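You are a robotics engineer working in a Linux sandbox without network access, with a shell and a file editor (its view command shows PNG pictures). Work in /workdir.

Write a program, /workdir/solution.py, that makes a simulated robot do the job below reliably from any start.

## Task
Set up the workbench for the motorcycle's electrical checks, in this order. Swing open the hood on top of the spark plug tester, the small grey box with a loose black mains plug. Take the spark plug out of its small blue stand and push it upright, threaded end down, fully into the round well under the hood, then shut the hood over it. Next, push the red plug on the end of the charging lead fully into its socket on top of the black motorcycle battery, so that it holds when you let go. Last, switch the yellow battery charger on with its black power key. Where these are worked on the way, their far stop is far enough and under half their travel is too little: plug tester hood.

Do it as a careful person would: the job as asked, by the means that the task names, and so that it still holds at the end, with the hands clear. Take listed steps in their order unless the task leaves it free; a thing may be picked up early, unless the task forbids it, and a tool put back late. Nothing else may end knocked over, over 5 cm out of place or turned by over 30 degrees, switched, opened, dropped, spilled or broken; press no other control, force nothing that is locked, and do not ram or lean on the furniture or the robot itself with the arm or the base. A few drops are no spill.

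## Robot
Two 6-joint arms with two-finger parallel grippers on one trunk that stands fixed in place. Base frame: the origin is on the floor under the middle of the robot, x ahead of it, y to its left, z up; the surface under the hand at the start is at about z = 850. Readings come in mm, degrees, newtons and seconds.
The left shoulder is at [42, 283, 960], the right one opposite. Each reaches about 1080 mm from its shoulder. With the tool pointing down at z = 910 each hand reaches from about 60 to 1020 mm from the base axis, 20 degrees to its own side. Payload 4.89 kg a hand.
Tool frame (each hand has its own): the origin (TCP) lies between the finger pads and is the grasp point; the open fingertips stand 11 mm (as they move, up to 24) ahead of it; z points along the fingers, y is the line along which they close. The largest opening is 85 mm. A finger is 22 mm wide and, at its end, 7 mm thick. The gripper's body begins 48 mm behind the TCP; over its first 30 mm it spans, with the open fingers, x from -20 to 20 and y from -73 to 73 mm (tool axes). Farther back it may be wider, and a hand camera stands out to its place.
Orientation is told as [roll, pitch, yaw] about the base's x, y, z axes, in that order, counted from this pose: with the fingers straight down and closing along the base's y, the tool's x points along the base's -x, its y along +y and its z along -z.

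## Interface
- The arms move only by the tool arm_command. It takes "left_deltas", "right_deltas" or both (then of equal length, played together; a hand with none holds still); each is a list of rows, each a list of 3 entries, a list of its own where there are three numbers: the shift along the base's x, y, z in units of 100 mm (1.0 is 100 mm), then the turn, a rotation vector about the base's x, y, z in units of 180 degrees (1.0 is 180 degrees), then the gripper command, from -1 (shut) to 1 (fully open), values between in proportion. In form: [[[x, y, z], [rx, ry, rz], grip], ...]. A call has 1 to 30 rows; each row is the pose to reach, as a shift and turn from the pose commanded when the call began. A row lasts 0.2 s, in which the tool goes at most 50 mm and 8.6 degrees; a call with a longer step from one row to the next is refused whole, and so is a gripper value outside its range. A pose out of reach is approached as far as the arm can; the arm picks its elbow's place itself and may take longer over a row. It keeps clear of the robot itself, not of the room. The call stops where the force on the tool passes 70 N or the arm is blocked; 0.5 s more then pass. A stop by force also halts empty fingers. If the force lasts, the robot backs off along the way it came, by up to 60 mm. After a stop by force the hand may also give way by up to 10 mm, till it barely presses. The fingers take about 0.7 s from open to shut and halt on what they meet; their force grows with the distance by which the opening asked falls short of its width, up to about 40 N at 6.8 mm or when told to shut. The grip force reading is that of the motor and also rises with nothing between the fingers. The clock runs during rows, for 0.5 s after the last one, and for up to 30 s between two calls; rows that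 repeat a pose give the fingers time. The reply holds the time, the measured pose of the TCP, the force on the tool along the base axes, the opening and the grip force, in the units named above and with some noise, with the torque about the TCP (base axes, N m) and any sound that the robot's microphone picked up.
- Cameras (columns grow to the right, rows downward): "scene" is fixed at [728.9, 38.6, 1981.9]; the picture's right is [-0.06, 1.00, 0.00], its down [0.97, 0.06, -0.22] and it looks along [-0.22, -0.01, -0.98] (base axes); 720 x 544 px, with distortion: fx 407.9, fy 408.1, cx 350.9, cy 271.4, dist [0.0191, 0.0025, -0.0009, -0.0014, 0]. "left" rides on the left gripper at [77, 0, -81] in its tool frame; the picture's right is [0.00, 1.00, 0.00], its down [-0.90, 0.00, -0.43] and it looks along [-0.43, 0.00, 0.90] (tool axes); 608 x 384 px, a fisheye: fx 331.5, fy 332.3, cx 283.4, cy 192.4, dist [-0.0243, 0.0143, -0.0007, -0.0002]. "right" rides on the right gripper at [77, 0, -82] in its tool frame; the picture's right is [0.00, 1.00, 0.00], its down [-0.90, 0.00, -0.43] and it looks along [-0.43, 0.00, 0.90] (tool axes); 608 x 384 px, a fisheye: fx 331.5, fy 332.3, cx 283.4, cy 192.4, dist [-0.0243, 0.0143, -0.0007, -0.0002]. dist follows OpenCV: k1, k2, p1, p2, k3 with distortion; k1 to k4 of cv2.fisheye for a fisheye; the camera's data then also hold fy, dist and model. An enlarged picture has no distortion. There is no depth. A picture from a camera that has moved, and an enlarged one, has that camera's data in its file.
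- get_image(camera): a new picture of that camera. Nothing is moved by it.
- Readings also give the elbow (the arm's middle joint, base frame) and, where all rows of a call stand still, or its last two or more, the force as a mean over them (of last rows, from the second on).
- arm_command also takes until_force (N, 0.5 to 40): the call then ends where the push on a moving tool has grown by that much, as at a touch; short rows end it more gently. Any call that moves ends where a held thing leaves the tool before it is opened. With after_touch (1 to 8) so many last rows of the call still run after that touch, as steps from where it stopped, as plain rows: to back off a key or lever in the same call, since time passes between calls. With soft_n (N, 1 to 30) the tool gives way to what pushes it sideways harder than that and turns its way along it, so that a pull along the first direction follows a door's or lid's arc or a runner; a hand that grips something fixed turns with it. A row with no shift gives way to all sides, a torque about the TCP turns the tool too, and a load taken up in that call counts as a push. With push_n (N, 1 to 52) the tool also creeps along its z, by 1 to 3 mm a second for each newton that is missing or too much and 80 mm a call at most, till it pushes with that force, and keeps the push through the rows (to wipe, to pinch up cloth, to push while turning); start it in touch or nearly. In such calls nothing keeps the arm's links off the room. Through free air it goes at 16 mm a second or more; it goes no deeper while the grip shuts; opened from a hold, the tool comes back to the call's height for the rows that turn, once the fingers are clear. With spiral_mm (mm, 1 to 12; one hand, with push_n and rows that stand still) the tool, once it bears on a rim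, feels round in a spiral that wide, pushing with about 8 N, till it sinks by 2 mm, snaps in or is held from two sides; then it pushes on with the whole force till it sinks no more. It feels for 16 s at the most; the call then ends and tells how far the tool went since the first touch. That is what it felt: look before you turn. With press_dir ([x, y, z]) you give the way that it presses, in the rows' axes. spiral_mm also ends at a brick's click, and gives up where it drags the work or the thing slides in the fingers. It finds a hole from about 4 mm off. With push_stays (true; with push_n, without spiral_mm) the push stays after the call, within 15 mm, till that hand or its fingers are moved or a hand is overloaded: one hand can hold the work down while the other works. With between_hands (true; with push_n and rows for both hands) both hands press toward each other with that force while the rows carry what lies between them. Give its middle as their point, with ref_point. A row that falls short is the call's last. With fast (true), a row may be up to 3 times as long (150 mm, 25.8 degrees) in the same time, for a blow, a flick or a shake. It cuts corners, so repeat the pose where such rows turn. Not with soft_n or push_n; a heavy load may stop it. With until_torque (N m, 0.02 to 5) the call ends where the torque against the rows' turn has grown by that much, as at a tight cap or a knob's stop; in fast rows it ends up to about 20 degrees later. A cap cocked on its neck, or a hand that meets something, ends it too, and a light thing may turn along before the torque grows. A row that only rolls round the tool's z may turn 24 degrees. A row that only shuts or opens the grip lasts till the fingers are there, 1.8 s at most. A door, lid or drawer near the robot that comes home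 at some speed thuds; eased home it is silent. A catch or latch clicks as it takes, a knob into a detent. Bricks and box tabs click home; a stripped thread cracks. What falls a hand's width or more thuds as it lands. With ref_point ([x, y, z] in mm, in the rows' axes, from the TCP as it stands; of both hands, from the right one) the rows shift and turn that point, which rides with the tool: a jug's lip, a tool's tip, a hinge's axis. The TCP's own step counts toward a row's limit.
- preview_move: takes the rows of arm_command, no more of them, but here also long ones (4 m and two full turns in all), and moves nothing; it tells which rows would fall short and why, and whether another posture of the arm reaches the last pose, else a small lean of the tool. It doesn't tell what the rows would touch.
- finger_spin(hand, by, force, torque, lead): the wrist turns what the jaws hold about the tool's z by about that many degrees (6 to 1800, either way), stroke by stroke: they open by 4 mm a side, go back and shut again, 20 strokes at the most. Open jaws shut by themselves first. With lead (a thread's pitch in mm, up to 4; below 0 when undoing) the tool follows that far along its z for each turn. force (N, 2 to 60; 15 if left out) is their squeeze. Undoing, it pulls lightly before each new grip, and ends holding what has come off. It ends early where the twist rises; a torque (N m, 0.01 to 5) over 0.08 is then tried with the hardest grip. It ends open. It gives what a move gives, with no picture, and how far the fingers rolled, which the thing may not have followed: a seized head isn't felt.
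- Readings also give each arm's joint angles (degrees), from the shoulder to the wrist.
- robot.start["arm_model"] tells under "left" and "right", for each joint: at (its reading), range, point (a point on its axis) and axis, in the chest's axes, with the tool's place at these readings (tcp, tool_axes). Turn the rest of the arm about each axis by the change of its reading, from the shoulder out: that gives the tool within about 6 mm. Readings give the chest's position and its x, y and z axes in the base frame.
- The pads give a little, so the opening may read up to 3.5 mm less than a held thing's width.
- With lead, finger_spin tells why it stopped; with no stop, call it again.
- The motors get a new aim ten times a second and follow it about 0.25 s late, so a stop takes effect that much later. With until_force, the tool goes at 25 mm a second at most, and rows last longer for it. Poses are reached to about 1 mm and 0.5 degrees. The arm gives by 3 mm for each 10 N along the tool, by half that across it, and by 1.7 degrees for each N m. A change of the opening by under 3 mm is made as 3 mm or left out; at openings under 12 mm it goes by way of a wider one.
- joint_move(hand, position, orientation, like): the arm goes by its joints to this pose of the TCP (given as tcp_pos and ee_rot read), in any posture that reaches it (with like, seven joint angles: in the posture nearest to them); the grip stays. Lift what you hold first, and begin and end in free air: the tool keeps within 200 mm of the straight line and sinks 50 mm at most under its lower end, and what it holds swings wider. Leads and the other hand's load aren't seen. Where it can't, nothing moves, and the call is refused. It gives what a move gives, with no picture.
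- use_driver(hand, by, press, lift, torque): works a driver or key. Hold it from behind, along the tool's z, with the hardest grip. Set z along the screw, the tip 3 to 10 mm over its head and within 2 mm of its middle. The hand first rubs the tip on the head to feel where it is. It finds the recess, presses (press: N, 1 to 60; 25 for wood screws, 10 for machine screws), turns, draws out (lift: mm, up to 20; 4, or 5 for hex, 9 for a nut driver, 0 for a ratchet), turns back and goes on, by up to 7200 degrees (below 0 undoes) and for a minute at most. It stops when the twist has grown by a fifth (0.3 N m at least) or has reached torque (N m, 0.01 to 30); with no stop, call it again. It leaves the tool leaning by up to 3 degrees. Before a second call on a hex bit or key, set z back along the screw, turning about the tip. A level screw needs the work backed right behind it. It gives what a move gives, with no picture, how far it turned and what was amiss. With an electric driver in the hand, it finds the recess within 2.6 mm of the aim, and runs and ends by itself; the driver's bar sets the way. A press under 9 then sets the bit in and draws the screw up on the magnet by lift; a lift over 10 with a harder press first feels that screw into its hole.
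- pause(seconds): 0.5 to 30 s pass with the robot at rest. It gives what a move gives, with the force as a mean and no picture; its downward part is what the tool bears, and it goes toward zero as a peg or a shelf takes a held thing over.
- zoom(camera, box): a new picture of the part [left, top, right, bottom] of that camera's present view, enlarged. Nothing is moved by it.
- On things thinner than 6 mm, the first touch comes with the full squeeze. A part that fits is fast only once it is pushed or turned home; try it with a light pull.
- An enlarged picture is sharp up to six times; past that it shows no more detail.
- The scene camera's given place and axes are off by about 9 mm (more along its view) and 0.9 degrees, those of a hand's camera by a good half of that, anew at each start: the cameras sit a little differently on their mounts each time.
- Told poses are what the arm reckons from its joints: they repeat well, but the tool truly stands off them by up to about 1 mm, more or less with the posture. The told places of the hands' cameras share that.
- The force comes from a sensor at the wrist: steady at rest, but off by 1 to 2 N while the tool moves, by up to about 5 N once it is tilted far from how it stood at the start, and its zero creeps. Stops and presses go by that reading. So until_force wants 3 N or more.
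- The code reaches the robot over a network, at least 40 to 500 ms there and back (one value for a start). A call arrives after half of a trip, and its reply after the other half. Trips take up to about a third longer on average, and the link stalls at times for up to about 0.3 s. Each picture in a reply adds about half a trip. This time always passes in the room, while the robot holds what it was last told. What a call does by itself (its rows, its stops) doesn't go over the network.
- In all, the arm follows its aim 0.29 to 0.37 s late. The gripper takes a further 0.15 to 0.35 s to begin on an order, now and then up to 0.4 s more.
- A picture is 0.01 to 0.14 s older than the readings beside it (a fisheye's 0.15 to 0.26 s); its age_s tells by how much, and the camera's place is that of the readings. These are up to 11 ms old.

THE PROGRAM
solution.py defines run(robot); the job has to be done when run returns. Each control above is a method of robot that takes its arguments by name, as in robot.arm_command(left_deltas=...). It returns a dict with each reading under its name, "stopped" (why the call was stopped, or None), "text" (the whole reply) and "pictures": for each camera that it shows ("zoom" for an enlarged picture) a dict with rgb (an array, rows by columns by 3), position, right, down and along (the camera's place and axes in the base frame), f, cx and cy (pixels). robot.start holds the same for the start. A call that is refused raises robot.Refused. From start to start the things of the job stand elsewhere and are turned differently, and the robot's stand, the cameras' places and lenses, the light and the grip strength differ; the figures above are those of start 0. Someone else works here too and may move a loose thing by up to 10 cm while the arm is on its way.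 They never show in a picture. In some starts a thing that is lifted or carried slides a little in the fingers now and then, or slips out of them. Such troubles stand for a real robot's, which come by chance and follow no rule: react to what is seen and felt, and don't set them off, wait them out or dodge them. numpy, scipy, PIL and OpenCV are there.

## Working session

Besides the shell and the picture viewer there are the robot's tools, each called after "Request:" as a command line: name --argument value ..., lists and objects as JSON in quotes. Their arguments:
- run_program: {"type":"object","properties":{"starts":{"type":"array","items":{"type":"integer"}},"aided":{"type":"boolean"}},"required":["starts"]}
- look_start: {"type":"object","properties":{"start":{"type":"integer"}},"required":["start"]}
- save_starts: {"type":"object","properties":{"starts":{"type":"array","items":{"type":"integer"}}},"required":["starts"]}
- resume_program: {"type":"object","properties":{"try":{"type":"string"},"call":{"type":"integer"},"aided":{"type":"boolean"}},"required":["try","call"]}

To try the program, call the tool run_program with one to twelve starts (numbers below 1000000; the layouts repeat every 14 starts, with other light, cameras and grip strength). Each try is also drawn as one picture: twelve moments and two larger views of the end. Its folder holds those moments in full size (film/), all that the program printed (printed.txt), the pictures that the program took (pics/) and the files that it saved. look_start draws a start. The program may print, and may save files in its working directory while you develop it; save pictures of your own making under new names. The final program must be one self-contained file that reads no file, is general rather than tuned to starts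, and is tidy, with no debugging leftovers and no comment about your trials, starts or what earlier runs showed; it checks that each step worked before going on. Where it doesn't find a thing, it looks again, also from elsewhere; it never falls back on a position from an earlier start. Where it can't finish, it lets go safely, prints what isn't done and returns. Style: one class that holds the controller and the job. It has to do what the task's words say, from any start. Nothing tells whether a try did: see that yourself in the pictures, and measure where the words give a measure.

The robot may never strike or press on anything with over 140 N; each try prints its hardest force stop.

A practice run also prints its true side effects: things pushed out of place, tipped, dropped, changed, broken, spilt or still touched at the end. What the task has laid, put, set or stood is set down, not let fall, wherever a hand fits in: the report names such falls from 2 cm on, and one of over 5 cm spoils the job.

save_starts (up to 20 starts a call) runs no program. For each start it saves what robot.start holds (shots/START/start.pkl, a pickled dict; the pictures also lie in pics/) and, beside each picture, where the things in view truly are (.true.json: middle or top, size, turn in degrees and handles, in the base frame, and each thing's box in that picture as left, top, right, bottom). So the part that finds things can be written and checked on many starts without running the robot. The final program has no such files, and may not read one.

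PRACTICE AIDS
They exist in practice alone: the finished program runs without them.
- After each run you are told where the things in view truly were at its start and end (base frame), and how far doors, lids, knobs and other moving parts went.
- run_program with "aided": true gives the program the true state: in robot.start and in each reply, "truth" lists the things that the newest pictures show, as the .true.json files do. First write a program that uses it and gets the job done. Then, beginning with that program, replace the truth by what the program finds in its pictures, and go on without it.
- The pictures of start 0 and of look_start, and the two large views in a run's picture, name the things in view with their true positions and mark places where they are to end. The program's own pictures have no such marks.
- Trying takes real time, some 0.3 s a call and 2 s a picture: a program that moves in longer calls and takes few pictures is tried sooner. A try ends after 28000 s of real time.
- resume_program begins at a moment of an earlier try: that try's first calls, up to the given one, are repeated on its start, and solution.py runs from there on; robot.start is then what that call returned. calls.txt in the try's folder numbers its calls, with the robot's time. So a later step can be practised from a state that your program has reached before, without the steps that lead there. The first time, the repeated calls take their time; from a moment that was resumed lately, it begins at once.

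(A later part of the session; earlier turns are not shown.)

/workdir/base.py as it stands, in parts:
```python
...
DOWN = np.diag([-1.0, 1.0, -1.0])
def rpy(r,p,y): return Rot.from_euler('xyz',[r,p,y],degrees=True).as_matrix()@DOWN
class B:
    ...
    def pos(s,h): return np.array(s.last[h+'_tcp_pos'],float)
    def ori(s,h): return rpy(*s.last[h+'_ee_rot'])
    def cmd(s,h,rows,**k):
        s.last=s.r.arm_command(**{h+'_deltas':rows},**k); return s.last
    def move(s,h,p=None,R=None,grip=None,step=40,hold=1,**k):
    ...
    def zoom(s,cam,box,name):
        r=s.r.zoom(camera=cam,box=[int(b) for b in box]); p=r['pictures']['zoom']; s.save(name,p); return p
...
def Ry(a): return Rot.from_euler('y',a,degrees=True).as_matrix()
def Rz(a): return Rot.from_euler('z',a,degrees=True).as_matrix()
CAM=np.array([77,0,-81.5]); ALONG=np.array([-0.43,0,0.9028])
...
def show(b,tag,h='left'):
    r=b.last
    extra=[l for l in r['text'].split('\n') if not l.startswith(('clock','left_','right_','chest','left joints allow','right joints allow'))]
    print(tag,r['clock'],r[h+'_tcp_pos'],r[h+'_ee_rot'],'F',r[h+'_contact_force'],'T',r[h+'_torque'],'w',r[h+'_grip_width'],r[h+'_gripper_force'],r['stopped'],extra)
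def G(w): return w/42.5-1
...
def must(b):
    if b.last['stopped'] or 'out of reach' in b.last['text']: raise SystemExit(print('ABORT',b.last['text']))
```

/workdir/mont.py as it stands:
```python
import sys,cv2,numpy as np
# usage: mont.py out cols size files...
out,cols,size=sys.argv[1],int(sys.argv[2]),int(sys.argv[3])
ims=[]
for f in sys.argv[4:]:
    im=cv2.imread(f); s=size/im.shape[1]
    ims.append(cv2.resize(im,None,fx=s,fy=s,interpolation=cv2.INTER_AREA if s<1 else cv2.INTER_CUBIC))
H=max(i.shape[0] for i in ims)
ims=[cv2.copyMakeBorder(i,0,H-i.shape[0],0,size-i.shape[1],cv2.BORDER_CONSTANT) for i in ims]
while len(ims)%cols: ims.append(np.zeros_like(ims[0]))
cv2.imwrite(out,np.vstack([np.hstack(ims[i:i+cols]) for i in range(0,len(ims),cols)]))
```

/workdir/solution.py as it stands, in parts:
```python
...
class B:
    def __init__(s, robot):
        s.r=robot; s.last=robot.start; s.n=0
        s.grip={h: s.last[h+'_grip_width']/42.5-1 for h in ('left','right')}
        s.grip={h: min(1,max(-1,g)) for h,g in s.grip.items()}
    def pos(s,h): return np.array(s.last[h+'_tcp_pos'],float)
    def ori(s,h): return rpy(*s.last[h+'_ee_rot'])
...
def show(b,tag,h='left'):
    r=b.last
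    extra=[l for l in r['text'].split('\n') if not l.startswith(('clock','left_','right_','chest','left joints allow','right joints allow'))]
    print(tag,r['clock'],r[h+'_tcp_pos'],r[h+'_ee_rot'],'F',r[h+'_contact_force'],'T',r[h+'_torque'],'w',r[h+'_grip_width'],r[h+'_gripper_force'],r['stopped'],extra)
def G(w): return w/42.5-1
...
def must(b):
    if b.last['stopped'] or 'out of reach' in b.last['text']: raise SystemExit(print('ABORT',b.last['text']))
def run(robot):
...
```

Request:
run_program --starts '[0]' --aided true

```text
start 0: the program ran to its end; ended at 72 s after 44 calls; force stops 0; side effects: none; picture: runs/006_start0/film.png
truly, at the start (base frame, mm): plug tester hood middle [385.0, -50.0, 973.0], turned to -0.0 degrees (shut 0.0, open 80.0); spark plug middle [420.0, 192.0, 896.0], turned -90.0 degrees; plug tester well top [400.0, -50.0, 910.0], turned -90.0 degrees; motorcycle battery middle [682.0, 155.0, 921.0], turned -85.0 degrees; charger power key middle [935.0, 108.0, 924.0], slid to -0.0 (shut 0.0, open 2.0); plug test key middle [310.0, -99.0, 911.0], slid to -0.0 (shut 0.0, open 2.0); spark plug tester middle [364.0, -50.0, 889.0], turned -90.0 degrees; spark plug tester cord middle [391.0, -159.0, 868.0]; spark plug tester plug middle [440.0, -200.0, 871.0], turned -90.0 degrees; sponge middle [530.0, -205.0, 866.0]; spark plug stand middle [420.0, 170.0, 861.0], turned -90.0 degrees; copper paste tin middle [525.0, 260.0, 863.0], turned -90.0 degrees; wire brush middle [625.0, -110.0, 870.0], turned -90.0 degrees
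truly, at the end (base frame, mm): plug tester hood middle [489.0, -50.0, 975.0], turned to 80.0 degrees (shut 0.0, open 80.0); spark plug middle [400.0, -50.0, 951.0], turned -90.0 degrees; plug tester well top [400.0, -50.0, 910.0], turned -90.0 degrees; motorcycle battery middle [682.0, 155.0, 921.0], turned -85.0 degrees; charger power key middle [935.0, 108.0, 924.0], slid to -0.0 (shut 0.0, open 2.0); plug test key middle [310.0, -99.0, 911.0], slid to -0.0 (shut 0.0, open 2.0); spark plug tester middle [364.0, -50.0, 889.0], turned -90.0 degrees; spark plug tester cord middle [391.0, -159.0, 868.0]; spark plug tester plug middle [440.0, -200.0, 871.0], turned -90.0 degrees; sponge middle [530.0, -205.0, 866.0]; spark plug stand middle [420.0, 170.0, 861.0], turned -90.0 degrees; wire brush middle [625.0, -110.0, 870.0], turned -90.0 degrees; spanner middle [580.0, 120.0, 854.0], turned -90.0 degrees; front sprocket middle [700.0, -70.0, 854.0], turned -90.0 degrees; copper paste tin middle [525.0, 260.0, 863.0], turned -90.0 degrees; measuring jug middle [530.0, -570.0, 922.0], turned -90.0 degrees
truly, parts that move: plug tester hood turns from 0 (shut) to 80 (open) degrees: -0 at the start, -0 to 80 on the way, 80 at the end; charger power key slides from 0 (shut) to 2 (open) mm: -0 at the start, -0 to -0 on the way, -0 at the end; plug test key slides from 0 (shut) to 2 (open) mm: -0 at the start, -0 to -0 on the way, -0 at the end; bath timer dial turns from 0 (shut) to 90 (open) degrees: 0 at the start, 0 to 0 on the way, 0 at the end; bronze bush slides from 0 (shut) to 26 (open) mm: 0 at the start, 0 to 0 on the way, 0 at the end
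96.0], -90.0)]
arc3 23.5 [514.6, -49.8, 1061.8] [0.1, 30.8, 0.5] F [0.6, -0.9, 1.0] T [0.16, 0.25, -0.01] w 30.1 31.0 None []
    arc [('plug tester hood', 76.0, [484.0, -50.0, 978.0], None), ('spark plug tester', None, [364.0, -50.0, 889.0], -90.0), ('spark plug', None, [420.0, 192.0, 896.0], -90.0)]
open 25.9 [514.8, -49.8, 1061.8] [0.1, 30.7, 0.5] F [0.1, -0.7, -1.4] T [0.07, 0.12, -0.07] w 50.4 0.0 None []
    open [('plug tester hood', 80.0, [489.0, -50.0, 975.0], None), ('spark plug tester', None, [364.0, -50.0, 889.0], -90.0), ('spark plug', None, [420.0, 192.0, 896.0], -90.0)]
back 27.6 [544.7, -49.7, 1113.2] [0.1, 30.6, 0.5] F [-0.6, 0.1, -1.1] T [-0.03, 0.0, 0.0] w 50.4 0.0 None []
    away [('plug tester hood', 80.0, [489.0, -50.0, 975.0], None), ('spark plug', None, [420.0, 192.0, 896.0], -90.0)]
at 40.4 [419.6, 192.3, 916.9] [-0.3, 0.0, -0.1] F [-0.3, 0.3, 0.1] T [-0.04, -0.03, 0.02] w 40.0 0.1 None []
grip 42.7 [419.6, 192.3, 917.0] [-0.3, 0.0, -0.1] F [-0.5, 0.2, 0.3] T [-0.05, -0.04, 0.02] w 12.5 39.9 None []
lift 44.7 [419.4, 192.3, 941.5] [-0.3, 0.0, -0.1] F [-0.4, 0.4, -1.0] T [-0.07, -0.04, -0.01] w 12.5 40.0 None []
up 46.4 [398.6, 192.1, 1030.2] [0.0, 0.2, 0.4] F [-0.4, 0.2, -0.7] T [-0.03, -0.05, 0.0] w 12.5 40.1 None []
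over 54.2 [369.8, -50.6, 1030.4] [0.1, 0.1, -0.2] F [-0.2, 0.3, -0.5] T [-0.05, -0.02, 0.01] w 12.5 39.6 None []
over 57.1 [399.0, -49.7, 1000.0] [0.1, 0.1, -0.1] F [-0.5, 0.1, -0.5] T [-0.01, -0.07, 0.0] w 12.5 39.6 None []
touch 60.5 [398.9, -50.1, 972.2] [0.0, 0.1, -0.1] F [-0.5, 0.1, 0.7] T [-0.02, -0.06, 0.02] w 12.5 40.3 stopped in row 12 (left hand): the force on the tool changed by as much as was asked; the commanded pose now lies on the row's line, as far along as the tool got ["stopped in row 12 (left hand): the force on the tool changed by as much as was asked; the commanded pose now lies on the row's line, as far along as the tool got"]
    touch [('plug tester hood', 80.0, [489.0, -50.0, 975.0], None), ('spark plug tester', None, [364.0, -50.0, 889.0], -90.0), ('spark plug', None, [399.0, -50.0, 951.0], -90.0)]
push 64.0 [400.1, -50.8, 971.7] [-0.1, -0.3, 0.2] F [-2.1, 2.1, 22.9] T [0.14, 0.08, 0.01] w 12.5 39.6 None []
    push [('plug tester hood', 80.0, [489.0, -50.0, 975.0], None), ('spark plug tester', None, [364.0, -50.0, 889.0], -90.0), ('spark plug', None, [401.0, -51.0, 951.0], -90.0)]
open 67.9 [400.2, -50.9, 971.9] [-0.3, -0.5, 0.2] F [-0.3, 0.0, -0.1] T [-0.01, -0.03, 0.0] w 34.7 0.0 None []
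```

```bash
cd /workdir && head -n 14 runs/006_start0/printed.txt | cut -c1-200; D=runs/006_start0; python3 mont.py tmp/a.png 3 400 $D/h[0-2].png $D/p[356].png
```

```text
a 3.8 [281.0, -50.4, 1122.0] [-0.2, -45.0, 0.0] F [0.0, -0.3, 0.9] T [0.06, 0.04, 0.02] w 50.4 0.0 None []
b 5.2 [282.7, -49.8, 1050.2] [0.3, -44.9, 0.1] F [0.1, -0.2, 0.5] T [0.03, 0.02, 0.02] w 49.9 0.1 None []
b pause 6.9 [282.6, -50.0, 1050.2] [0.3, -44.9, 0.1] F [0.2, -0.2, 0.7] T [0.03, 0.04, 0.01] w 50.4 0.0 None []
b2 8.1 [282.6, -50.0, 1050.2] [0.3, -44.9, -0.4] F [0.7, -0.2, 0.3] T [0.04, 0.07, 0.0] w 50.4 0.1 None []
c 10.8 [310.9, -50.3, 1022.7] [-0.4, -44.9, 0.1] F [-0.1, 0.3, 0.6] T [-0.01, 0.0, -0.05] w 49.9 0.0 None []
grip 13.4 [311.4, -50.0, 1022.7] [-0.3, -45.4, 0.1] F [-0.4, -1.5, 0.6] T [0.23, 0.08, 0.23] w 30.1 31.2 None []
arc0 16.0 [356.3, -49.9, 1059.0] [-0.4, -25.1, 0.6] F [-2.0, -2.7, 0.2] T [0.21, -0.08, 0.07] w 30.1 31.2 None []
    arc [('plug tester hood', 19.8, [409.0, -50.0, 987.0], None), ('spark plug tester', None, [364.0, -50.0, 890.0], -90.0), ('spark plug', None, [420.0, 192.0, 896.0], -90.0)]
arc1 18.6 [411.6, -49.9, 1078.2] [-0.2, -5.1, 0.4] F [-0.9, -1.9, -0.9] T [0.37, 0.0, 0.34] w 30.1 30.7 None []
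    arc [('plug tester hood', 39.9, [437.0, -50.0, 993.0], None), ('spark plug tester', None, [364.0, -50.0, 889.0], -90.0), ('spark plug', None, [420.0, 192.0, 896.0], -90.0)]
arc2 21.1 [470.5, -49.9, 1077.2] [0.1, 14.8, 0.4] F [0.1, -0.8, 0.4] T [-0.17, 0.03, 0.28] w 30.1 31.1 None []
    arc [('plug tester hood', 60.0, [464.0, -50.0, 988.0], None), ('spark plug tester', None, [364.0, -50.0, 889.0], -90.0), ('spark plug', None, [420.0, 192.0, 896.0], -90.0)]
arc3 23.5 [514.6, -49.8, 1061.8] [0.1, 30.8, 0.5] F [0.6, -0.9, 1.0] T [0.16, 0.25, -0.01] w 30.1 31.0 None []
    arc [('plug tester hood', 76.0, [484.0, -50.0, 978.0], None), ('spark plug tester', None, [364.0, -50.0, 889.0], -90.0), ('spark plug', None, [420.0, 192.0, 896.0], -90.0)]
```

View /workdir/tmp/a.png

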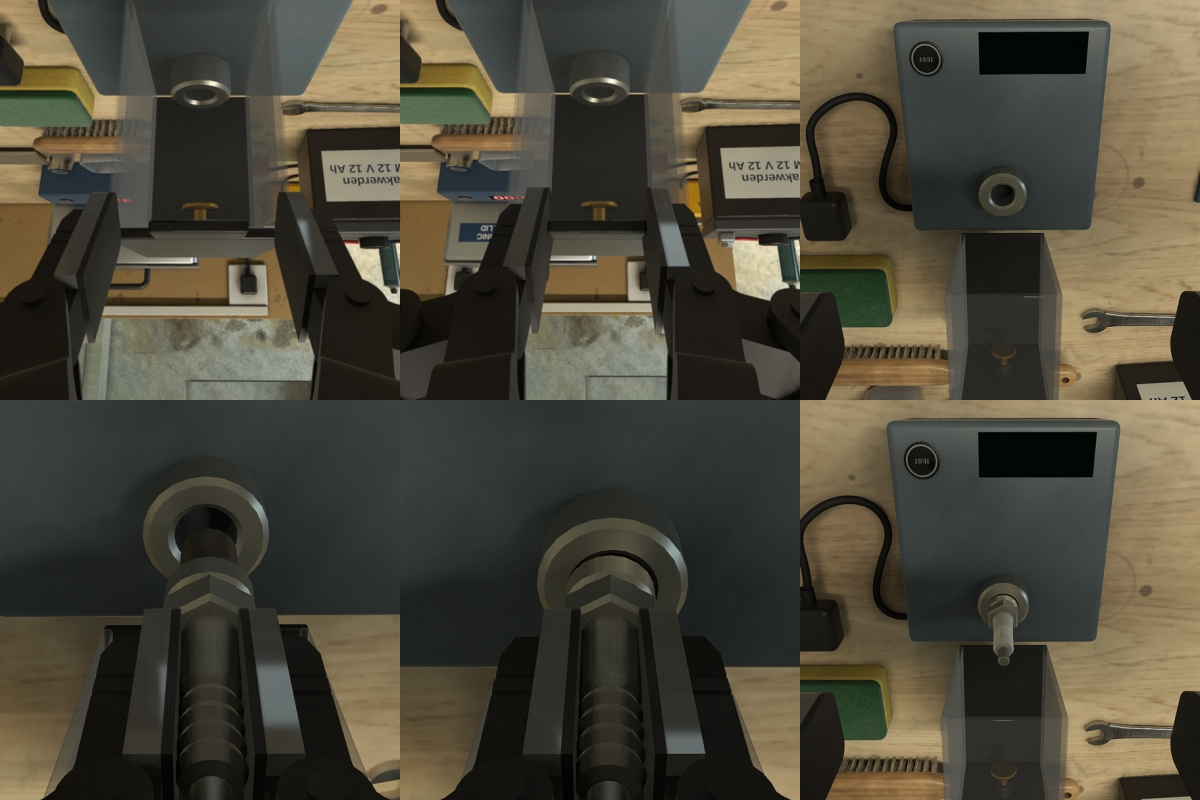

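```bash
cd /workdir && tail -n 2 runs/006_start0/calls.txt; cat > ex4.py <<'EOF'
def run(robot):
    b=B(robot); h='right'
    def st(tag,names=('plug tester hood','spark plug tester','spark plug'),cam='scene'):
        r=robot.get_image(camera=cam); d={t['name']:t for t in r['truth']}
        print('   ',tag,[(n,d[n].get('now'),d[n]['centre'],d[n].get('yaw'),d[n].get('tilt')) for n in names if n in d])
    b.move('left',[420,330,1280],rpy(0,0,0))
    piv=np.array([438.,-50,912])
    R0=Ry(80-45)@DOWN
    p0=piv+Ry(80)@(np.array([311.,-50,1022])-piv)
    b.move(h,p0-R0[:,2]*50,R0,grip=G(50)); show(b,'b',h); must(b)
    b.move(h,p0,R0,until_force=5); must(b)
    b.move(h,grip=G(24),hold=3); show(b,'grip',h)
    p,R=b.pos(h),b.ori(h)
    rows=[[list((piv+Ry(-a)@(p-piv)-p)/100),[0,-a/180,0],b.grip[h]] for a in np.arange(4,76.1,4)]
    b.cmd(h,rows+[rows[-1]]*2); show(b,'arc',h); must(b); st('arc')
    p,R=b.pos(h),b.ori(h)
    rows=[[list((piv+Ry(-a)@(p-piv)-p)/100),[0,-a/180,0],b.grip[h]] for a in np.arange(.5,6.1,.5)]
    b.cmd(h,rows+[rows[-1]]*2,until_force=4); show(b,'arc',h); st('arc')
    b.move(h,grip=G(50),hold=3); show(b,'open',h); st('open')
    b.move(h,b.pos(h)-b.ori(h)[:,2]*60); show(b,'back',h)
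    b.move(h,[420,-330,1280],DOWN,grip=1); st('away')
    h='left'; N=('charging plug','motorcycle battery','charging lead','charger power key')
    b.move(h,[700,35,1060],DOWN,grip=G(50)); must(b)
    b.move(h,[749,35,940],DOWN); must(b)
    b.move(h,[749,35,887],DOWN,until_force=5); show(b,'at'); must(b)
    b.zoom(h,[183,130,383,330],'q0')
    b.move(h,grip=-1,hold=3); show(b,'grip')
    b.zoom(h,[183,130,383,330],'q1')
    b.move(h,[749,35,960],DOWN,step=20); show(b,'lift')
    b.move(h,[720,35,1050],DOWN,step=20); show(b,'lift'); must(b)
    b.zoom(h,[183,130,383,330],'q2')
    b.move(h,[681.3,155,1050],DOWN,step=20); show(b,'over'); must(b); st('over',N,h)
    b.zoom('scene',[300,290,480,470],'q3')
    b.move(h,[681.3,155,1032],DOWN,step=20); show(b,'over'); must(b)
    b.zoom(h,[183,130,383,330],'q4')
    b.move(h,[681.3,155,1005],DOWN,step=2,until_force=4); show(b,'touch'); st('touch',N,h)
    for f in (8,15,22,30):
        b.cmd(h,[[[0,0,0],[0,0,0],-1]]*8,push_n=f); show(b,'push%d'%f); st('p',N,h)
    b.zoom(h,[183,130,383,330],'q5')
    for k in range(4):
        b.move(h,b.pos(h)+[0,0,1.5],hold=2); show(b,'pull')
    st('p',N,h)
    b.move(h,grip=G(45),hold=3); show(b,'open')
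    b.move(h,b.pos(h)+[0,0,50],step=20)
    b.move(h,[660,155,1100],DOWN,grip=1)
    b.zoom(h,[183,92,383,292],'q6'); st('p',N,h)
    R=Ry(-28)@DOWN
    b.move(h,[830,110,1080],R); must(b)
    b.zoom(h,[143,52,423,332],'k0')
    tip=np.array([0,0,24.])+np.array([11,0,0])
    key=np.array([934,108,926.])
    b.move(h,key+[0,0,25]-R@tip,R,grip=-1,hold=3); must(b); show(b,'key')
    b.zoom(h,[183,130,383,330],'k1')
    b.move(h,key+[0,0,-6]-R@tip,R,step=2,until_force=3); show(b,'key'); st('k',N,h)
    for k in range(4):
        b.move(h,b.pos(h)+[0,0,-1.2],hold=2); show(b,'press'); st('k',N,h)
    b.move(h,b.pos(h)+[0,0,40]); st('k',N,h)
    b.move(h,[830,110,1080],R,grip=1); must(b)
    b.zoom(h,[143,52,423,332],'k2')
EOF
cat base.py ex4.py > solution.py
```

```text
43 72.0 s arm_command
44 72.2 s zoom
```

Request:
resume_program --try "006_start0" --call 43 --aided true

```text
start 0: the program ran to its end; ended at 166 s after 66 calls; force stops 0; side effects: none; picture: runs/007_start0/film.png
truly, at the start (base frame, mm): plug tester hood middle [385.0, -50.0, 973.0], turned to -0.0 degrees (shut 0.0, open 80.0); spark plug middle [420.0, 192.0, 896.0], turned -90.0 degrees; plug tester well top [400.0, -50.0, 910.0], turned -90.0 degrees; motorcycle battery middle [682.0, 155.0, 921.0], turned -85.0 degrees; charger power key middle [935.0, 108.0, 924.0], slid to -0.0 (shut 0.0, open 2.0); plug test key middle [310.0, -99.0, 911.0], slid to -0.0 (shut 0.0, open 2.0); spark plug tester middle [364.0, -50.0, 889.0], turned -90.0 degrees; spark plug tester cord middle [391.0, -159.0, 868.0]; spark plug tester plug middle [440.0, -200.0, 871.0], turned -90.0 degrees; sponge middle [530.0, -205.0, 866.0]; spark plug stand middle [420.0, 170.0, 861.0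], turned -90.0 degrees; copper paste tin middle [525.0, 260.0, 863.0], turned -90.0 degrees; wire brush middle [625.0, -110.0, 870.0], turned -90.0 degrees
truly, at the end (base frame, mm): plug tester hood middle [386.0, -50.0, 973.0], turned to 0.4 degrees (shut 0.0, open 80.0); motorcycle battery middle [682.0, 155.0, 921.0], turned -85.0 degrees; charger power key middle [935.0, 108.0, 924.0], slid to -0.0 (shut 0.0, open 2.0); charging plug middle [683.0, 155.0, 993.0], turned -91.0 degrees; charger voltage slider middle [936.0, 173.0, 930.0], slid to 24.0 (shut 0.0, open 24.0); charging lead middle [810.0, 192.0, 896.0]; battery charger middle [960.0, 150.0, 887.0], turned -90.0 degrees; bath timer dial middle [812.0, -105.0, 914.0], turned to 0.0 degrees (shut 0.0, open 90.0); battery charger plug middle [1118.0, 50.0, 1030.0], turned -90.0 degrees; press ram middle [910.0, 390.0, 1045.0], slid to 0.0 (shut 0.0, open 36.0); press lever middle [986.0, 340.0, 1190.0], turned to 0.0 degrees (shut 0.0, open 114.0); ultrasonic bath lid middle [926.0, -180.0, 1005.0], turned to -0.0 degrees (shut 0.0, open 100.0); battery charger cord middle [1085.0, 62.0, 897.0]; front sprocket middle [700.0, -70.0, 854.0], turned -90.0 degrees; bronze bush middle [720.0, 350.0, 890.0], slid to 0.0 (shut 0.0, open 26.0); spanner middle [580.0, 120.0, 854.0], turned -90.0 degrees
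truly, parts that move: plug tester hood turns from 0 (shut) to 80 (open) degrees: -0 at the start, -0 to 80 on the way, 0.4 at the end; charger power key slides from 0 (shut) to 2 (open) mm: -0 at the start, -0 to 1.5 on the way, -0 at the end; plug test key slides from 0 (shut) to 2 (open) mm: -0 at the start, -0 to -0 on the way, -0 at the end; bath timer dial turns from 0 (shut) to 90 (open) degrees: 0 at the start, 0 to 0 on the way, 0 at the end; bronze bush slides from 0 (shut) to 26 (open) mm: 0 at the start, 0 to 0 on the way, 0 at the end; charger voltage slider slides from 0 (shut) to 24 (open) mm: 24 at the start, 24 to 24 on the way, 24 at the end; ultrasonic bath lid turns from 0 (shut) to 100 (open) degrees: -0 at the start, -0 to -0 on the way, -0 at the end; press ram slides from 0 (shut) to 36 (open) mm: 0 at the start, 0 to 0 on the way, 0 at the end
 [0.2, -28.3, -0.1] F [-1.2, 0.4, -1.7] T [-0.05, -0.25, -0.05] w 0.0 28.7 None []
key 154.5 [932.3, 108.0, 949.9] [-0.4, -27.8, 0.2] F [-0.3, 0.7, -0.3] T [-0.07, -0.18, -0.06] w 0.0 29.5 stopped in row 17 (left hand): the force on the tool changed by as much as was asked; the commanded pose now lies on the row's line, as far along as the tool got ['heard: click', "stopped in row 17 (left hand): the force on the tool changed by as much as was asked; the commanded pose now lies on the row's line, as far along as the tool got"]
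    k [('charging plug', None, [683.0, 155.0, 993.0], -91.0, 0), ('motorcycle battery', None, [682.0, 155.0, 921.0], -85.0, 0), ('charging lead', None, [810.0, 192.0, 896.0], None, None), ('charger power key', 1.1, [935.0, 108.0, 923.0], None, None)]
press 156.2 [932.3, 108.0, 949.5] [-0.4, -27.9, 0.2] F [-0.1, 0.6, 1.3] T [-0.05, -0.21, -0.05] w 0.0 30.0 None []
    k [('charging plug', None, [683.0, 155.0, 993.0], -91.0, 0), ('motorcycle battery', None, [682.0, 155.0, 921.0], -85.0, 0), ('charging lead', None, [810.0, 192.0, 896.0], None, None), ('charger power key', 1.5, [935.0, 108.0, 923.0], None, None)]
press 158.0 [932.3, 108.0, 949.4] [-0.4, -27.9, 0.2] F [-0.4, 0.6, 2.0] T [-0.03, -0.23, -0.04] w 0.0 29.6 None []
    k [('charging plug', None, [683.0, 155.0, 993.0], -91.0, 0), ('motorcycle battery', None, [682.0, 155.0, 921.0], -85.0, 0), ('charging lead', None, [810.0, 192.0, 896.0], None, None), ('charger power key', 1.5, [935.0, 108.0, 923.0], None, None)]
press 159.9 [932.3, 108.0, 949.4] [-0.4, -28.0, 0.2] F [-0.3, 0.7, 3.3] T [-0.04, -0.21, -0.04] w 0.0 29.9 None []
    k [('charging plug', None, [683.0, 155.0, 993.0], -91.0, 0), ('motorcycle battery', None, [682.0, 155.0, 921.0], -85.0, 0), ('charging lead', None, [810.0, 192.0, 896.0], None, None), ('charger power key', 1.5, [935.0, 108.0, 923.0], None, None)]
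press 161.7 [932.1, 108.0, 949.4] [-0.5, -28.1, 0.2] F [-0.7, 0.8, 6.4] T [-0.03, -0.22, -0.04] w 0.0 29.7 None []
    k [('charging plug', None, [683.0, 155.0, 993.0], -91.0, 0), ('motorcycle battery', None, [682.0, 155.0, 921.0], -85.0, 0), ('charging lead', None, [810.0, 192.0, 896.0], None, None), ('charger power key', 1.5, [935.0, 108.0, 923.0], None, None)]
    k [('charging plug', None, [683.0, 155.0, 993.0], -91.0, 0), ('motorcycle battery', None, [682.0, 155.0, 921.0], -85.0, 0), ('charging lead', None, [810.0, 192.0, 896.0], None, None), ('charger power key', -0.0, [935.0, 108.0, 924.0], None, None)]
```

```bash
cd /workdir && head -n 36 runs/007_start0/printed.txt | sed "s/, ('motorcycle battery.*//; s/stopped in row.*the row's line, as far along as the tool got \[/STOP [/" | cut -c1-190; D=runs/007_start0; python3 mont.py tmp/a.png 3 400 $D/q[1-6].png $D/k[0-2].png
```

```text
b 78.1 [553.0, -50.5, 1097.2] [0.1, 35.1, -0.1] F [0.1, -0.4, -0.5] T [0.0, 0.04, -0.03] w 50.4 0.0 None []
grip 83.2 [524.4, -49.5, 1056.0] [0.1, 35.1, 0.3] F [-0.6, -0.3, -0.4] T [0.13, -0.15, 0.02] w 30.1 30.7 None []
arc 88.2 [319.3, -49.9, 1031.2] [-0.1, -41.1, -0.1] F [1.5, 0.8, -0.5] T [0.09, -0.08, 0.4] w 30.1 30.8 None []
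    arc [('plug tester hood', 4.3, [390.0, -50.0, 977.0], None, None), ('spark plug tester', None, [364.0, -50.0, 889.0], -90.0, 0), ('spark plug', None, [400.0, -50.0, 951.0], -90.0, 0)]
arc 91.2 [311.8, -49.9, 1023.3] [0.0, -45.0, -0.2] F [-0.2, 1.0, 0.4] T [-0.13, 0.02, -0.25] w 30.1 31.1 STOP ["stopped in row 10 (right hand): the force on the tool changed by as much as wa
    arc [('plug tester hood', 0.5, [386.0, -50.0, 973.0], None, None), ('spark plug tester', None, [364.0, -50.0, 889.0], -90.0, 0), ('spark plug', None, [399.0, -50.0, 951.0], -90.0, 2)]
open 93.6 [311.7, -49.9, 1023.2] [0.0, -45.5, -0.3] F [0.0, 0.1, 0.1] T [0.02, -0.07, -0.03] w 50.4 0.0 None []
    open [('plug tester hood', 0.4, [386.0, -50.0, 973.0], None, None), ('spark plug tester', None, [364.0, -50.0, 889.0], -90.0, 0), ('spark plug', None, [399.0, -50.0, 951.0], -90.0, 2)]
back 95.3 [268.6, -49.3, 1065.6] [0.0, -45.5, -0.3] F [0.4, -0.6, 0.1] T [0.1, -0.03, 0.05] w 50.4 0.1 None []
    away [('plug tester hood', 0.4, [386.0, -50.0, 973.0], None, None), ('spark plug', None, [399.0, -50.0, 951.0], -90.0, 2)]
at 107.1 [748.8, 35.6, 887.2] [0.1, -0.1, 0.2] F [-0.3, -0.4, 0.0] T [0.06, -0.05, 0.01] w 50.4 0.0 None []
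grip 109.7 [748.6, 35.7, 887.6] [0.1, 0.1, 0.1] F [0.0, -0.4, 0.7] T [0.02, -0.02, -0.01] w 24.0 39.3 None []
lift 111.9 [748.4, 35.1, 959.2] [0.0, 0.2, 0.2] F [-0.2, 0.0, -1.0] T [-0.01, -0.03, 0.0] w 24.0 39.8 None []
lift 114.0 [719.9, 34.3, 1050.2] [0.0, 0.0, -0.3] F [-0.6, -0.2, -0.8] T [0.03, -0.07, 0.0] w 24.0 39.4 None []
over 116.7 [681.9, 155.4, 1050.1] [-0.3, 0.0, 0.1] F [-0.3, -0.5, -0.7] T [0.01, -0.05, -0.03] w 24.0 39.9 None []
    over [('charging plug', None, [684.0, 156.0, 1028.0], -91.0, 0)
over 118.6 [681.4, 155.2, 1031.8] [-0.3, 0.0, 0.1] F [-0.6, -0.3, -0.2] T [-0.02, -0.08, -0.01] w 24.0 39.9 None []
touch 121.1 [681.5, 154.5, 1024.3] [0.2, 0.0, 0.0] F [-0.5, -0.5, 0.0] T [-0.03, -0.02, -0.01] w 24.0 39.9 STOP ["stopped in row 7 (left hand): the force on the tool changed by as much as wa
    touch [('charging plug', None, [683.0, 155.0, 1002.0], -91.0, 0)
push8 123.8 [681.2, 154.5, 1022.1] [0.0, -0.2, 0.0] F [-0.9, -2.3, 7.4] T [-0.11, -0.03, 0.0] w 24.0 40.5 None []
    p [('charging plug', None, [683.0, 155.0, 1000.0], -91.0, 0)
push15 126.6 [681.1, 154.2, 1020.3] [0.0, -0.1, 0.0] F [-4.4, -2.0, 14.2] T [-0.09, 0.07, -0.02] w 24.0 40.0 None []
    p [('charging plug', None, [683.0, 155.0, 998.0], -91.0, 0)
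push22 129.3 [681.3, 154.6, 1015.4] [0.0, -0.2, 0.0] F [-6.0, -1.4, 22.1] T [-0.04, 0.11, 0.0] w 24.0 39.2 None ['heard: snap']
    p [('charging plug', None, [683.0, 155.0, 993.0], -91.0, 0)
push30 132.1 [681.4, 154.6, 1015.1] [0.0, -0.4, 0.1] F [-7.1, -0.9, 29.5] T [-0.05, 0.09, 0.02] w 24.0 40.3 None []
    p [('charging plug', None, [683.0, 155.0, 993.0], -91.0, 0)
pull 134.2 [681.4, 154.6, 1015.1] [0.0, -0.5, 0.0] F [-4.7, -1.2, 25.8] T [-0.04, -0.02, 0.01] w 24.0 39.8 None []
pull 135.7 [681.4, 154.6, 1015.0] [0.0, -0.5, 0.0] F [-4.2, -1.4, 23.6] T [0.03, -0.02, -0.03] w 24.0 39.6 None []
pull 137.1 [681.4, 154.6, 1015.0] [0.0, -0.5, 0.0] F [-3.3, -1.7, 19.4] T [-0.08, -0.04, -0.03] w 24.0 40.1 None []
pull 138.6 [681.5, 154.6, 1015.0] [0.0, -0.4, 0.0] F [-2.9, -1.8, 17.2] T [-0.11, -0.03, -0.02] w 24.0 39.6 None []
    p [('charging plug', None, [683.0, 155.0, 993.0], -91.0, 0)
open 141.6 [681.4, 154.6, 1015.1] [0.0, -0.5, 0.0] F [-0.5, 0.1, 0.1] T [-0.02, -0.07, 0.02] w 45.6 0.0 None []
    p [('charging plug', None, [683.0, 155.0, 993.0], -91.0, 0)
key 150.0 [932.7, 108.2, 977.3] [0.2, -28.3, -0.1] F [-1.2, 0.4, -1.7] T [-0.05, -0.25, -0.05] w 0.0 28.7 None []
key 154.5 [932.3, 108.0, 949.9] [-0.4, -27.8, 0.2] F [-0.3, 0.7, -0.3] T [-0.07, -0.18, -0.06] w 0.0 29.5 STOP ['heard: click', "stopped in row 17 (left hand): the force on the tool changed 
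```

View /workdir/tmp/a.png

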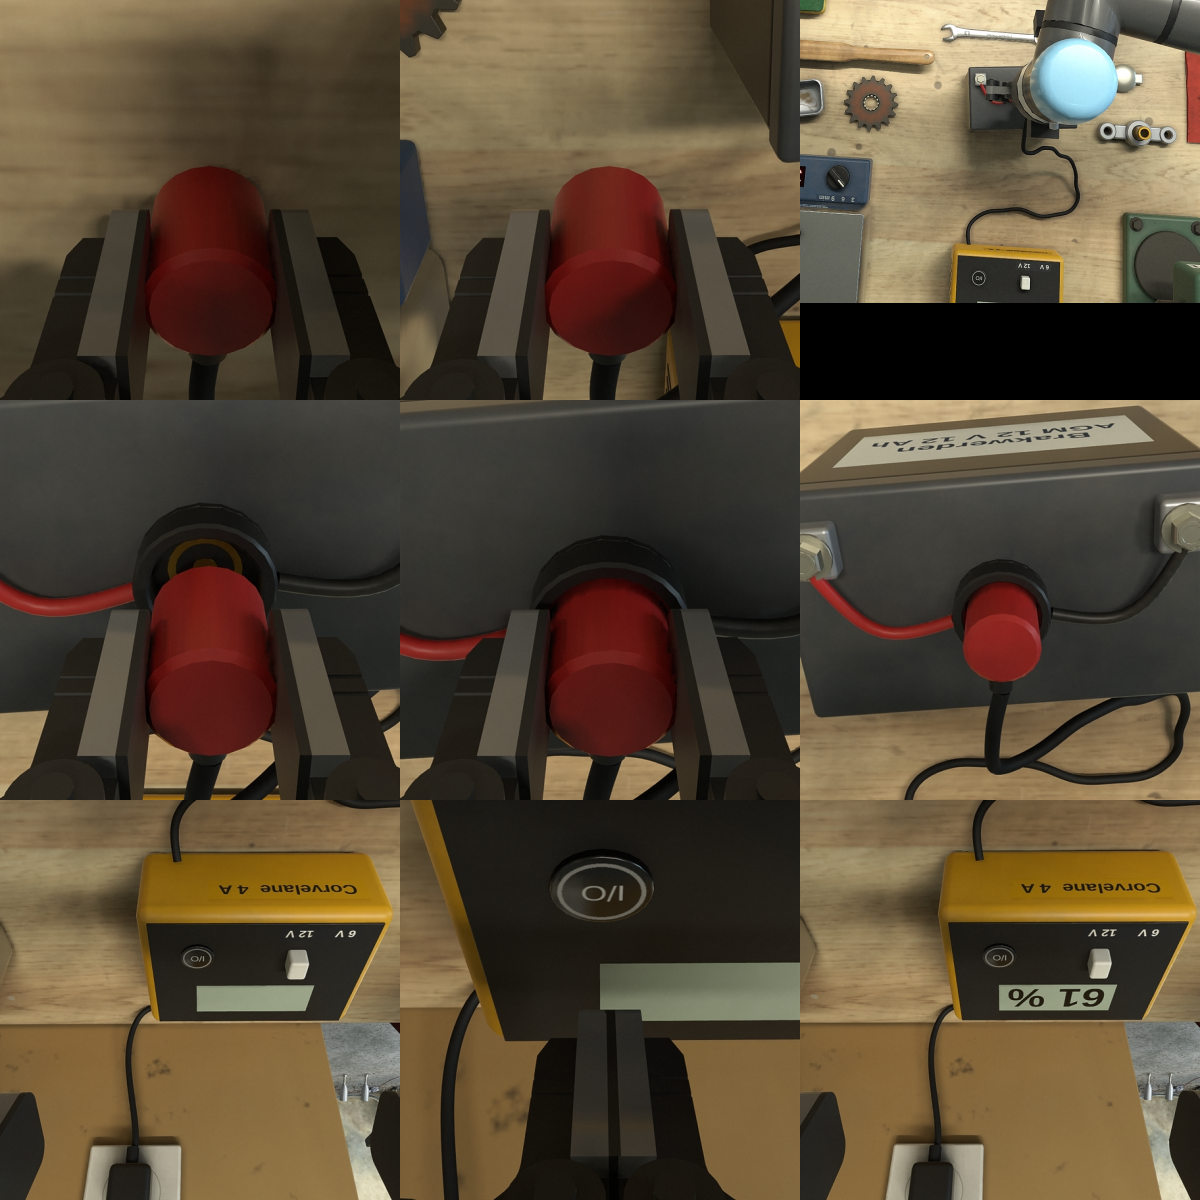

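```bash
cd /workdir && cat > design.py <<'EOF'
import numpy as np, itertools
from base import *
np.set_printoptions(precision=2,suppress=True,linewidth=200)
CA=np.array([[0,1,0],[-0.9028,0,-0.43],[-0.43,0,0.9028]]).T
gx,gy=np.meshgrid(np.arange(250,800,25),np.arange(-150,500,25)); PT=np.c_[gx.ravel(),gy.ravel(),np.full(gx.size,850.)]
def sk(v): return np.array([[0*v[:,0],-v[:,2],v[:,1]],[v[:,2],0*v[:,0],-v[:,0]],[-v[:,1],v[:,0],0*v[:,0]]]).transpose(2,0,1)
def jac(view,P):
    x,y,z,yaw,pitch=view; R=Rz(yaw)@Ry(pitch)@DOWN; A=R@CA; C=np.array([x,y,z])+R@CAM
    c=(P-C)@A; vis=(np.abs(c[:,0])<.55*c[:,2])&(c[:,1]>-.6*c[:,2])&(c[:,1]<.35*c[:,2])
    u=(P-C)/-(P-C)[:,2:]
    Pr=np.eye(3)[None]+u[:,:,None]*np.array([0,0,1.])[None,None]
    Jt=Pr@A; Jr=-Pr@A@sk(c)*np.pi/180; Jz=-u[:,:,None]
    return np.concatenate([Jt,Jr,Jz],2)[:,:2],vis
def evalu(views):
    n=len(views); J=[jac(v,PT) for v in views]; H=np.zeros((7+6*n,7+6*n))
    for i,j in itertools.combinations(range(n),2):
        m=J[i][1]&J[j][1]
        if not m.any(): continue
        B=np.zeros((m.sum(),2,7+6*n)); B[:,:,:7]=J[i][0][m]-J[j][0][m]; B[:,:,7+6*i:13+6*i]=J[i][0][m][:,:,:6]; B[:,:,7+6*j:13+6*j]=-J[j][0][m][:,:,:6]
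        B=B.reshape(-1,7+6*n); H+=B.T@B/0.5**2*0.3
    H+=np.diag(1/np.r_[10,10,10,1,1,1,20,np.tile([.3,.3,.3,.07,.07,.07],n)]**2)
    S=np.linalg.inv(H)[:7,:7]
    K=jac((400,0,980,0,0),np.array([[420,0,850.]]))[0][0]
    return np.sqrt(np.diag(S)),np.sqrt(np.diag(K@S@K.T))
if __name__=='__main__':
    for name,V in dict(
      a=[(400,200,1100,0,0),(400,200,1100,90,0),(400,200,1100,-90,0),(400,200,1250,0,0),(550,200,1100,0,25),(300,200,1100,0,-20)],
      b=[(400,200,1100,0,0),(450,80,1100,80,0),(450,320,1100,-80,0),(550,200,1100,-160,0),(450,200,1280,0,10),(600,200,1100,0,25),(300,200,1100,0,-20)],
      c=[(320,200,1090,0,-20),(450,60,1090,70,-10),(450,200,1270,0,10),(450,340,1090,-70,-10),(580,250,1090,-150,-10),(580,120,1090,-40,25)],
      ).items(): print(name,*evalu(V))
    rng=np.random.default_rng(0)
    lo=np.array([330,80,1100,-150,-20]);hi=np.array([560,340,1280,90,25])
    V=rng.uniform(lo,hi,(7,5)); f=lambda V:(lambda s,k:np.hypot(*k)+.3*s[2]+.3*s[6])(*evalu(V)); best=f(V)
    for it in range(1500):
        W=V.copy(); i=rng.integers(7); W[i]=np.clip(W[i]+rng.normal(size=5)*(hi-lo)*.25,lo,hi); c=f(W)
        if c<best: V,best=W,c
    print(V.round(),*evalu(V))
EOF
python3 design.py
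```

```text
a [0.23 0.45 1.15 0.04 0.05 0.08 0.67] [0.33 0.22]
b [0.25 0.31 1.02 0.03 0.04 0.07 0.63] [0.19 0.19]
c [0.29 0.35 1.03 0.03 0.05 0.07 0.59] [0.21 0.21]
[[ 497.   80. 1270.  -92.   25.]
 [ 560.   80. 1100.   90.   24.]
 [ 560.   85. 1100.   90.  -20.]
 [ 330.  340. 1280.  -45.  -20.]
 [ 524.  326. 1280.   90.   25.]
 [ 560.   80. 1100. -138.  -20.]
 [ 520.  340. 1100.  -58.   25.]] [0.17 0.2  0.42 0.03 0.03 0.05 0.38] [0.19 0.17]
```

```bash
cd /workdir && cat > aided.py <<'EOF'
import numpy as np, cv2, pickle
from scipy.spatial.transform import Rotation as Rot
np.set_printoptions(precision=1,suppress=True,linewidth=200)
DOWN = np.diag([-1.0, 1.0, -1.0])
CAM=np.array([77,0,-81.5]); ALONG=np.array([-0.43,0,0.9028])
def turn(yaw=0,pitch=0): return Rot.from_euler('ZY',[yaw,pitch],degrees=True).as_matrix()
class Stop(Exception): pass
class A:
    def __init__(s,robot):
        s.r=robot; s.last=robot.start; s.w={'left':85,'right':85}; s.ang={'left':np.zeros(2),'right':np.zeros(2)}
        s.T={}; s.note(robot.start,'start'); s.n=0
    def note(s,r,tag):
        for t in r.get('truth',[]):
            o=s.T.get(t['name']); s.T[t['name']]=t
            if o and 'centre' in t and 'corners' not in t and (np.abs(np.subtract(o['centre'],t['centre'])).max()>2.5 or o.get('tilt')!=t.get('tilt')) and t['name']!='plug tester hood':
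                print('  moved',tag,t['name'],o['centre'],'->',t['centre'],t.get('yaw'),t.get('tilt'))
    def pos(s,h): return np.array(s.last[h+'_tcp_pos'],float)
    def ori(s,h): return Rot.from_euler('xyz',s.last[h+'_ee_rot'],degrees=True).as_matrix()@DOWN
    def show(s,tag,h):
        r=s.last; heard=[l for l in r['text'].split('\n') if l.startswith('heard')]
        print(tag,r['clock'],r[h+'_tcp_pos'],r[h+'_ee_rot'],'F',r[h+'_contact_force'],'w',r[h+'_grip_width'],(r['stopped'] or '')[:90],heard)
    def rows(s,h,poses):
        p0,R0=s.pos(h),s.ori(h)
        return [[list((p-p0)/100),list(Rot.from_matrix(turn(*a)@DOWN@R0.T).as_rotvec()/np.pi),s.w[h]/42.5-1] for p,a in poses]
    def play(s,h,poses,ok=False,**k):
        for i in range(0,len(poses),28):
            rows=s.rows(h,poses[i:i+28])
            s.last=s.r.arm_command(**{h+'_deltas':rows+[rows[-1]]*(0 if 'push_n' in k else 1)},**k)
            if 'heard' in s.last['text']: s.show('  sound',h)
            if s.last['stopped'] or 'out of reach' in s.last['text']:
                if ok: break
                s.show('STOP',h); print([l for l in s.last['text'].split('\n') if 'reach' in l]); raise Stop()
        s.ang[h]=poses[-1][1]
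    def go(s,h,p=None,yaw=None,pitch=None,w=None,step=35,**k):
        p0,a0=s.pos(h),s.ang[h]
        p=p0 if p is None else np.array(p,float); a=np.array([a0[0] if yaw is None else yaw,a0[1] if pitch is None else pitch],float)
        if w is not None: s.w[h]=w
        n=int(max(1,np.ceil(np.linalg.norm(p-p0)/step),np.ceil(np.linalg.norm(a-a0)/7)))
        s.play(h,[(p0+(p-p0)*f,a0+(a-a0)*f) for f in np.arange(1,n+1)/n],**k)
    def grip(s,h,w):
        s.w[h]=w; s.last=s.r.arm_command(**{h+'_deltas':[[[0,0,0],[0,0,0],w/42.5-1]]*2})
    def shot(s,cam,box,name):
        r=s.r.zoom(camera=cam,box=[int(b) for b in box]) if box else s.r.get_image(camera=cam)
        p=r['pictures']['zoom' if box else cam]; s.note(r,name)
        q=dict(p); q['rgb']=cv2.imencode('.png',p['rgb'][:,:,::-1])[1]
        pickle.dump(dict(pic=q,state={k:v for k,v in s.last.items() if k!='pictures'},truth=dict(s.T),keys=list(r),cam=cam),open(f'{s.n:02d}_{name}.pkl','wb')); s.n+=1
    def look(s,h,P,dist,yaw,pitch,half,name):
        R=turn(yaw,pitch)@DOWN
        s.go(h,np.array(P)-R@(CAM+ALONG*dist),yaw,pitch,w=85); s.shot(h,[283-half,192-half,283+half,192+half],name)
    def park(s,h):
        g=1 if h=='left' else -1
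        p=s.pos(h); s.go(h,[min(p[0],620),p[1],max(p[2],1180)]); s.go(h,[560,g*420,1260],0,0,w=85)
    def calib(s,h):
        g=1 if h=='left' else -1
        for i,(x,y,z,yaw,pitch) in enumerate([(560,150,1120,-30,25),(560,260,1120,-140,-15),(450,330,1120,-70,-10),(450,200,1270,0,10),(480,100,1120,70,-10),(340,200,1120,0,-20)]):
            s.go(h,[x,g*y,z],g*yaw,pitch); s.shot(h,[113,0,453,340],f'cal_{h}{i}')
    def c(s,n): return np.array(s.T[n].get('centre',s.T[n].get('top')),float)
    def hood(s,a0,a1):
        h='right'
        for k in range(3):
            c=s.c('spark plug tester'); yaw=s.T['spark plug tester']['yaw']+90; c[2]=850
            o=c+turn(yaw)@[36,0,0]
            s.look(h,o+turn(yaw)@[-25,0,100],290,yaw,0,140,f'hood{a0}')
            if np.abs(s.c('spark plug tester')-c)[:2].max()<3: break
        def pose(a): return o+turn(yaw)@(np.array([38,0,62])+turn(0,a)@[-126.5,0,109.5]),np.array([yaw,a-45.])
        p,a=pose(a0); back=-(turn(*a)@DOWN)[:,2]*45
        s.go(h,p+back+[0,0,25],*a,w=50); s.go(h,p+back); s.shot(h,[143,90,423,370],f'pre{a0}')
        s.go(h,p,step=5,until_force=6); s.grip(h,24); s.show('tab',h)
        s.play(h,[pose(x) for x in np.linspace(a0,a1,20)[1:]]); s.show('arc',h)
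        s.play(h,[pose(x) for x in a1+np.sign(a1-a0)*np.arange(.5,6.1,.5)],ok=True,until_force=4); s.show('end',h)
        s.grip(h,50); s.go(h,s.pos(h)-s.ori(h)[:,2]*45); s.go(h,s.pos(h)+[0,0,50])
        s.look(h,o+turn(yaw)@[-25,0,100],290,yaw,0,140,f'after{a0}')
        s.park(h)
    def held(s,name,n):
        s.shot('left',[193,130,373,310],name); print('   in hand',name,s.c(n)-s.pos('left'),s.T[n].get('tilt'),'w',s.last['left_grip_width'])
    def run(s):
        s.shot('scene',None,'scene0')
        s.park('left'); s.calib('right')
        s.hood(0,76)
        h='left'; s.calib(h)
        s.look(h,s.c('plug tester well')+[-25,0,20],290,0,0,140,'tester_open')
        s.look(h,s.c('plug tester well')+[0,0,19],250,0,0,50,'well')
        for k in range(3):
            c=s.c('spark plug'); s.go(h,[c[0],c[1],1100]); s.look(h,c,230,0,0,90,'stand')
            if np.abs(s.c('spark plug')-c).max()>3: continue
            s.go(h,[c[0],c[1],975],w=40); s.shot(h,[183,100,383,300],'stand_near')
            if np.abs(s.c('spark plug')-c).max()<3: break
        s.go(h,[c[0],c[1],917],step=5,until_force=6); s.grip(h,0); s.held('sp0','spark plug')
        s.go(h,s.pos(h)+[0,0,25],step=8); s.go(h,s.pos(h)+[0,0,70]); s.held('sp1','spark plug')
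        w=s.c('plug tester well')
        s.go(h,[w[0]-35,w[1]+90*np.sign(c[1]-w[1]),1012]); s.go(h,[w[0]-35,w[1],1012]);  s.go(h,[w[0],w[1],1012]); s.held('sp2','spark plug')
        s.shot('right',None,'obs')
        if s.last['left_grip_width']>5:
            w=s.c('plug tester well'); d=s.c('spark plug')-s.pos(h)
            s.go(h,[w[0]-d[0],w[1]-d[1],1000]); s.held('sp3','spark plug')
            s.go(h,[w[0]-d[0],w[1]-d[1],960],step=3,until_force=5,ok=True); s.show('touch',h); s.held('sp4','spark plug')
            s.last=s.r.arm_command(left_deltas=[[[0,0,0],[0,0,0],-1]]*6,push_n=15); s.show('push',h)
            s.grip(h,35); s.show('open',h)
        s.go(h,s.pos(h)+[0,0,60],step=20); s.show('up',h)
        s.look(h,w+[0,0,40],250,0,0,70,'seated'); s.look(h,w+[-25,0,20],330,0,0,170,'seated_wide'); print('spark',s.T['spark plug'])
        s.park(h); s.shot('scene',None,'scene1')
        s.hood(80,4)
        s.look(h,[760,120,900],420,0,-10,190,'far')
        for k in range(3):
            c=s.c('motorcycle battery'); c[2]=980; s.look(h,c,230,0,0,130,'battery')
            if np.abs(s.c('motorcycle battery')-c)[:2].max()<3: break
        for k in range(3):
            c=s.c('charging plug'); s.go(h,[c[0]-52,c[1],1085]); s.look(h,c,300,0,0,70,'red')
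            if np.abs(s.c('charging plug')-c).max()>3: continue
            s.go(h,[c[0],c[1],1030],w=45); s.go(h,[c[0],c[1],935],step=8,until_force=8); s.shot(h,[183,100,383,300],'red_near')
            if np.abs(s.c('charging plug')-c).max()<3: break
            s.go(h,[c[0],c[1],1030])
        s.go(h,[c[0]-.5,c[1],887],step=5,until_force=6); s.grip(h,0); s.held('rp0','charging plug')
        s.go(h,s.pos(h)+[0,0,60],step=15); s.held('rp1','charging plug')
        s.go(h,[c[0]-10,c[1],1045],step=20); s.held('rp2','charging plug')
        w=s.c('motorcycle battery'); s.go(h,[w[0],w[1],1050],step=20); s.held('rp3','charging plug')
        if s.last['left_grip_width']>5:
            w=s.c('motorcycle battery'); d=s.c('charging plug')-s.pos(h)
            s.go(h,[w[0]-d[0],w[1]-d[1],1036]); s.held('rp4','charging plug')
            s.go(h,[w[0]-d[0],w[1]-d[1],1005],step=2,until_force=4,ok=True); s.show('touch',h)
            s.last=s.r.arm_command(left_deltas=[[[0,0,0],[0,0,0],-1]]*8,push_n=30,spiral_mm=4); s.show('push',h); print([l for l in s.last['text'].split('\n') if not l.startswith(('left_','right_','chest','clock','left joints'))]); s.held('rp5','charging plug')
            s.grip(h,45); s.show('open',h)
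        s.go(h,s.pos(h)+[0,0,40],step=20); s.show('up',h)
        w[2]=990; s.look(h,w,230,0,0,130,'plugged'); s.look(h,[760,120,900],420,0,-10,190,'far2'); print('red',s.T['charging plug'])
        k=s.c('charger power key')+[0,0,2]
        s.look(h,k+[20,35,0],310,0,-28,110,'charger')
        R=turn(0,-28)@DOWN; tip=R@[11,0,24]
        s.go(h,k+[0,0,20]-tip,w=0); s.grip(h,0); s.go(h,k+[0,0,-6]-tip,step=2,until_force=4,ok=True); s.show('key',h)
        s.go(h,s.pos(h)+[0,0,30]); s.look(h,k+[20,35,0],310,0,-28,110,'charger_on')
        s.park(h)
def run(robot):
    try: A(robot).run()
    except Stop: print('stopped')
EOF
cp aided.py solution.py
```

```text
(no output)
```

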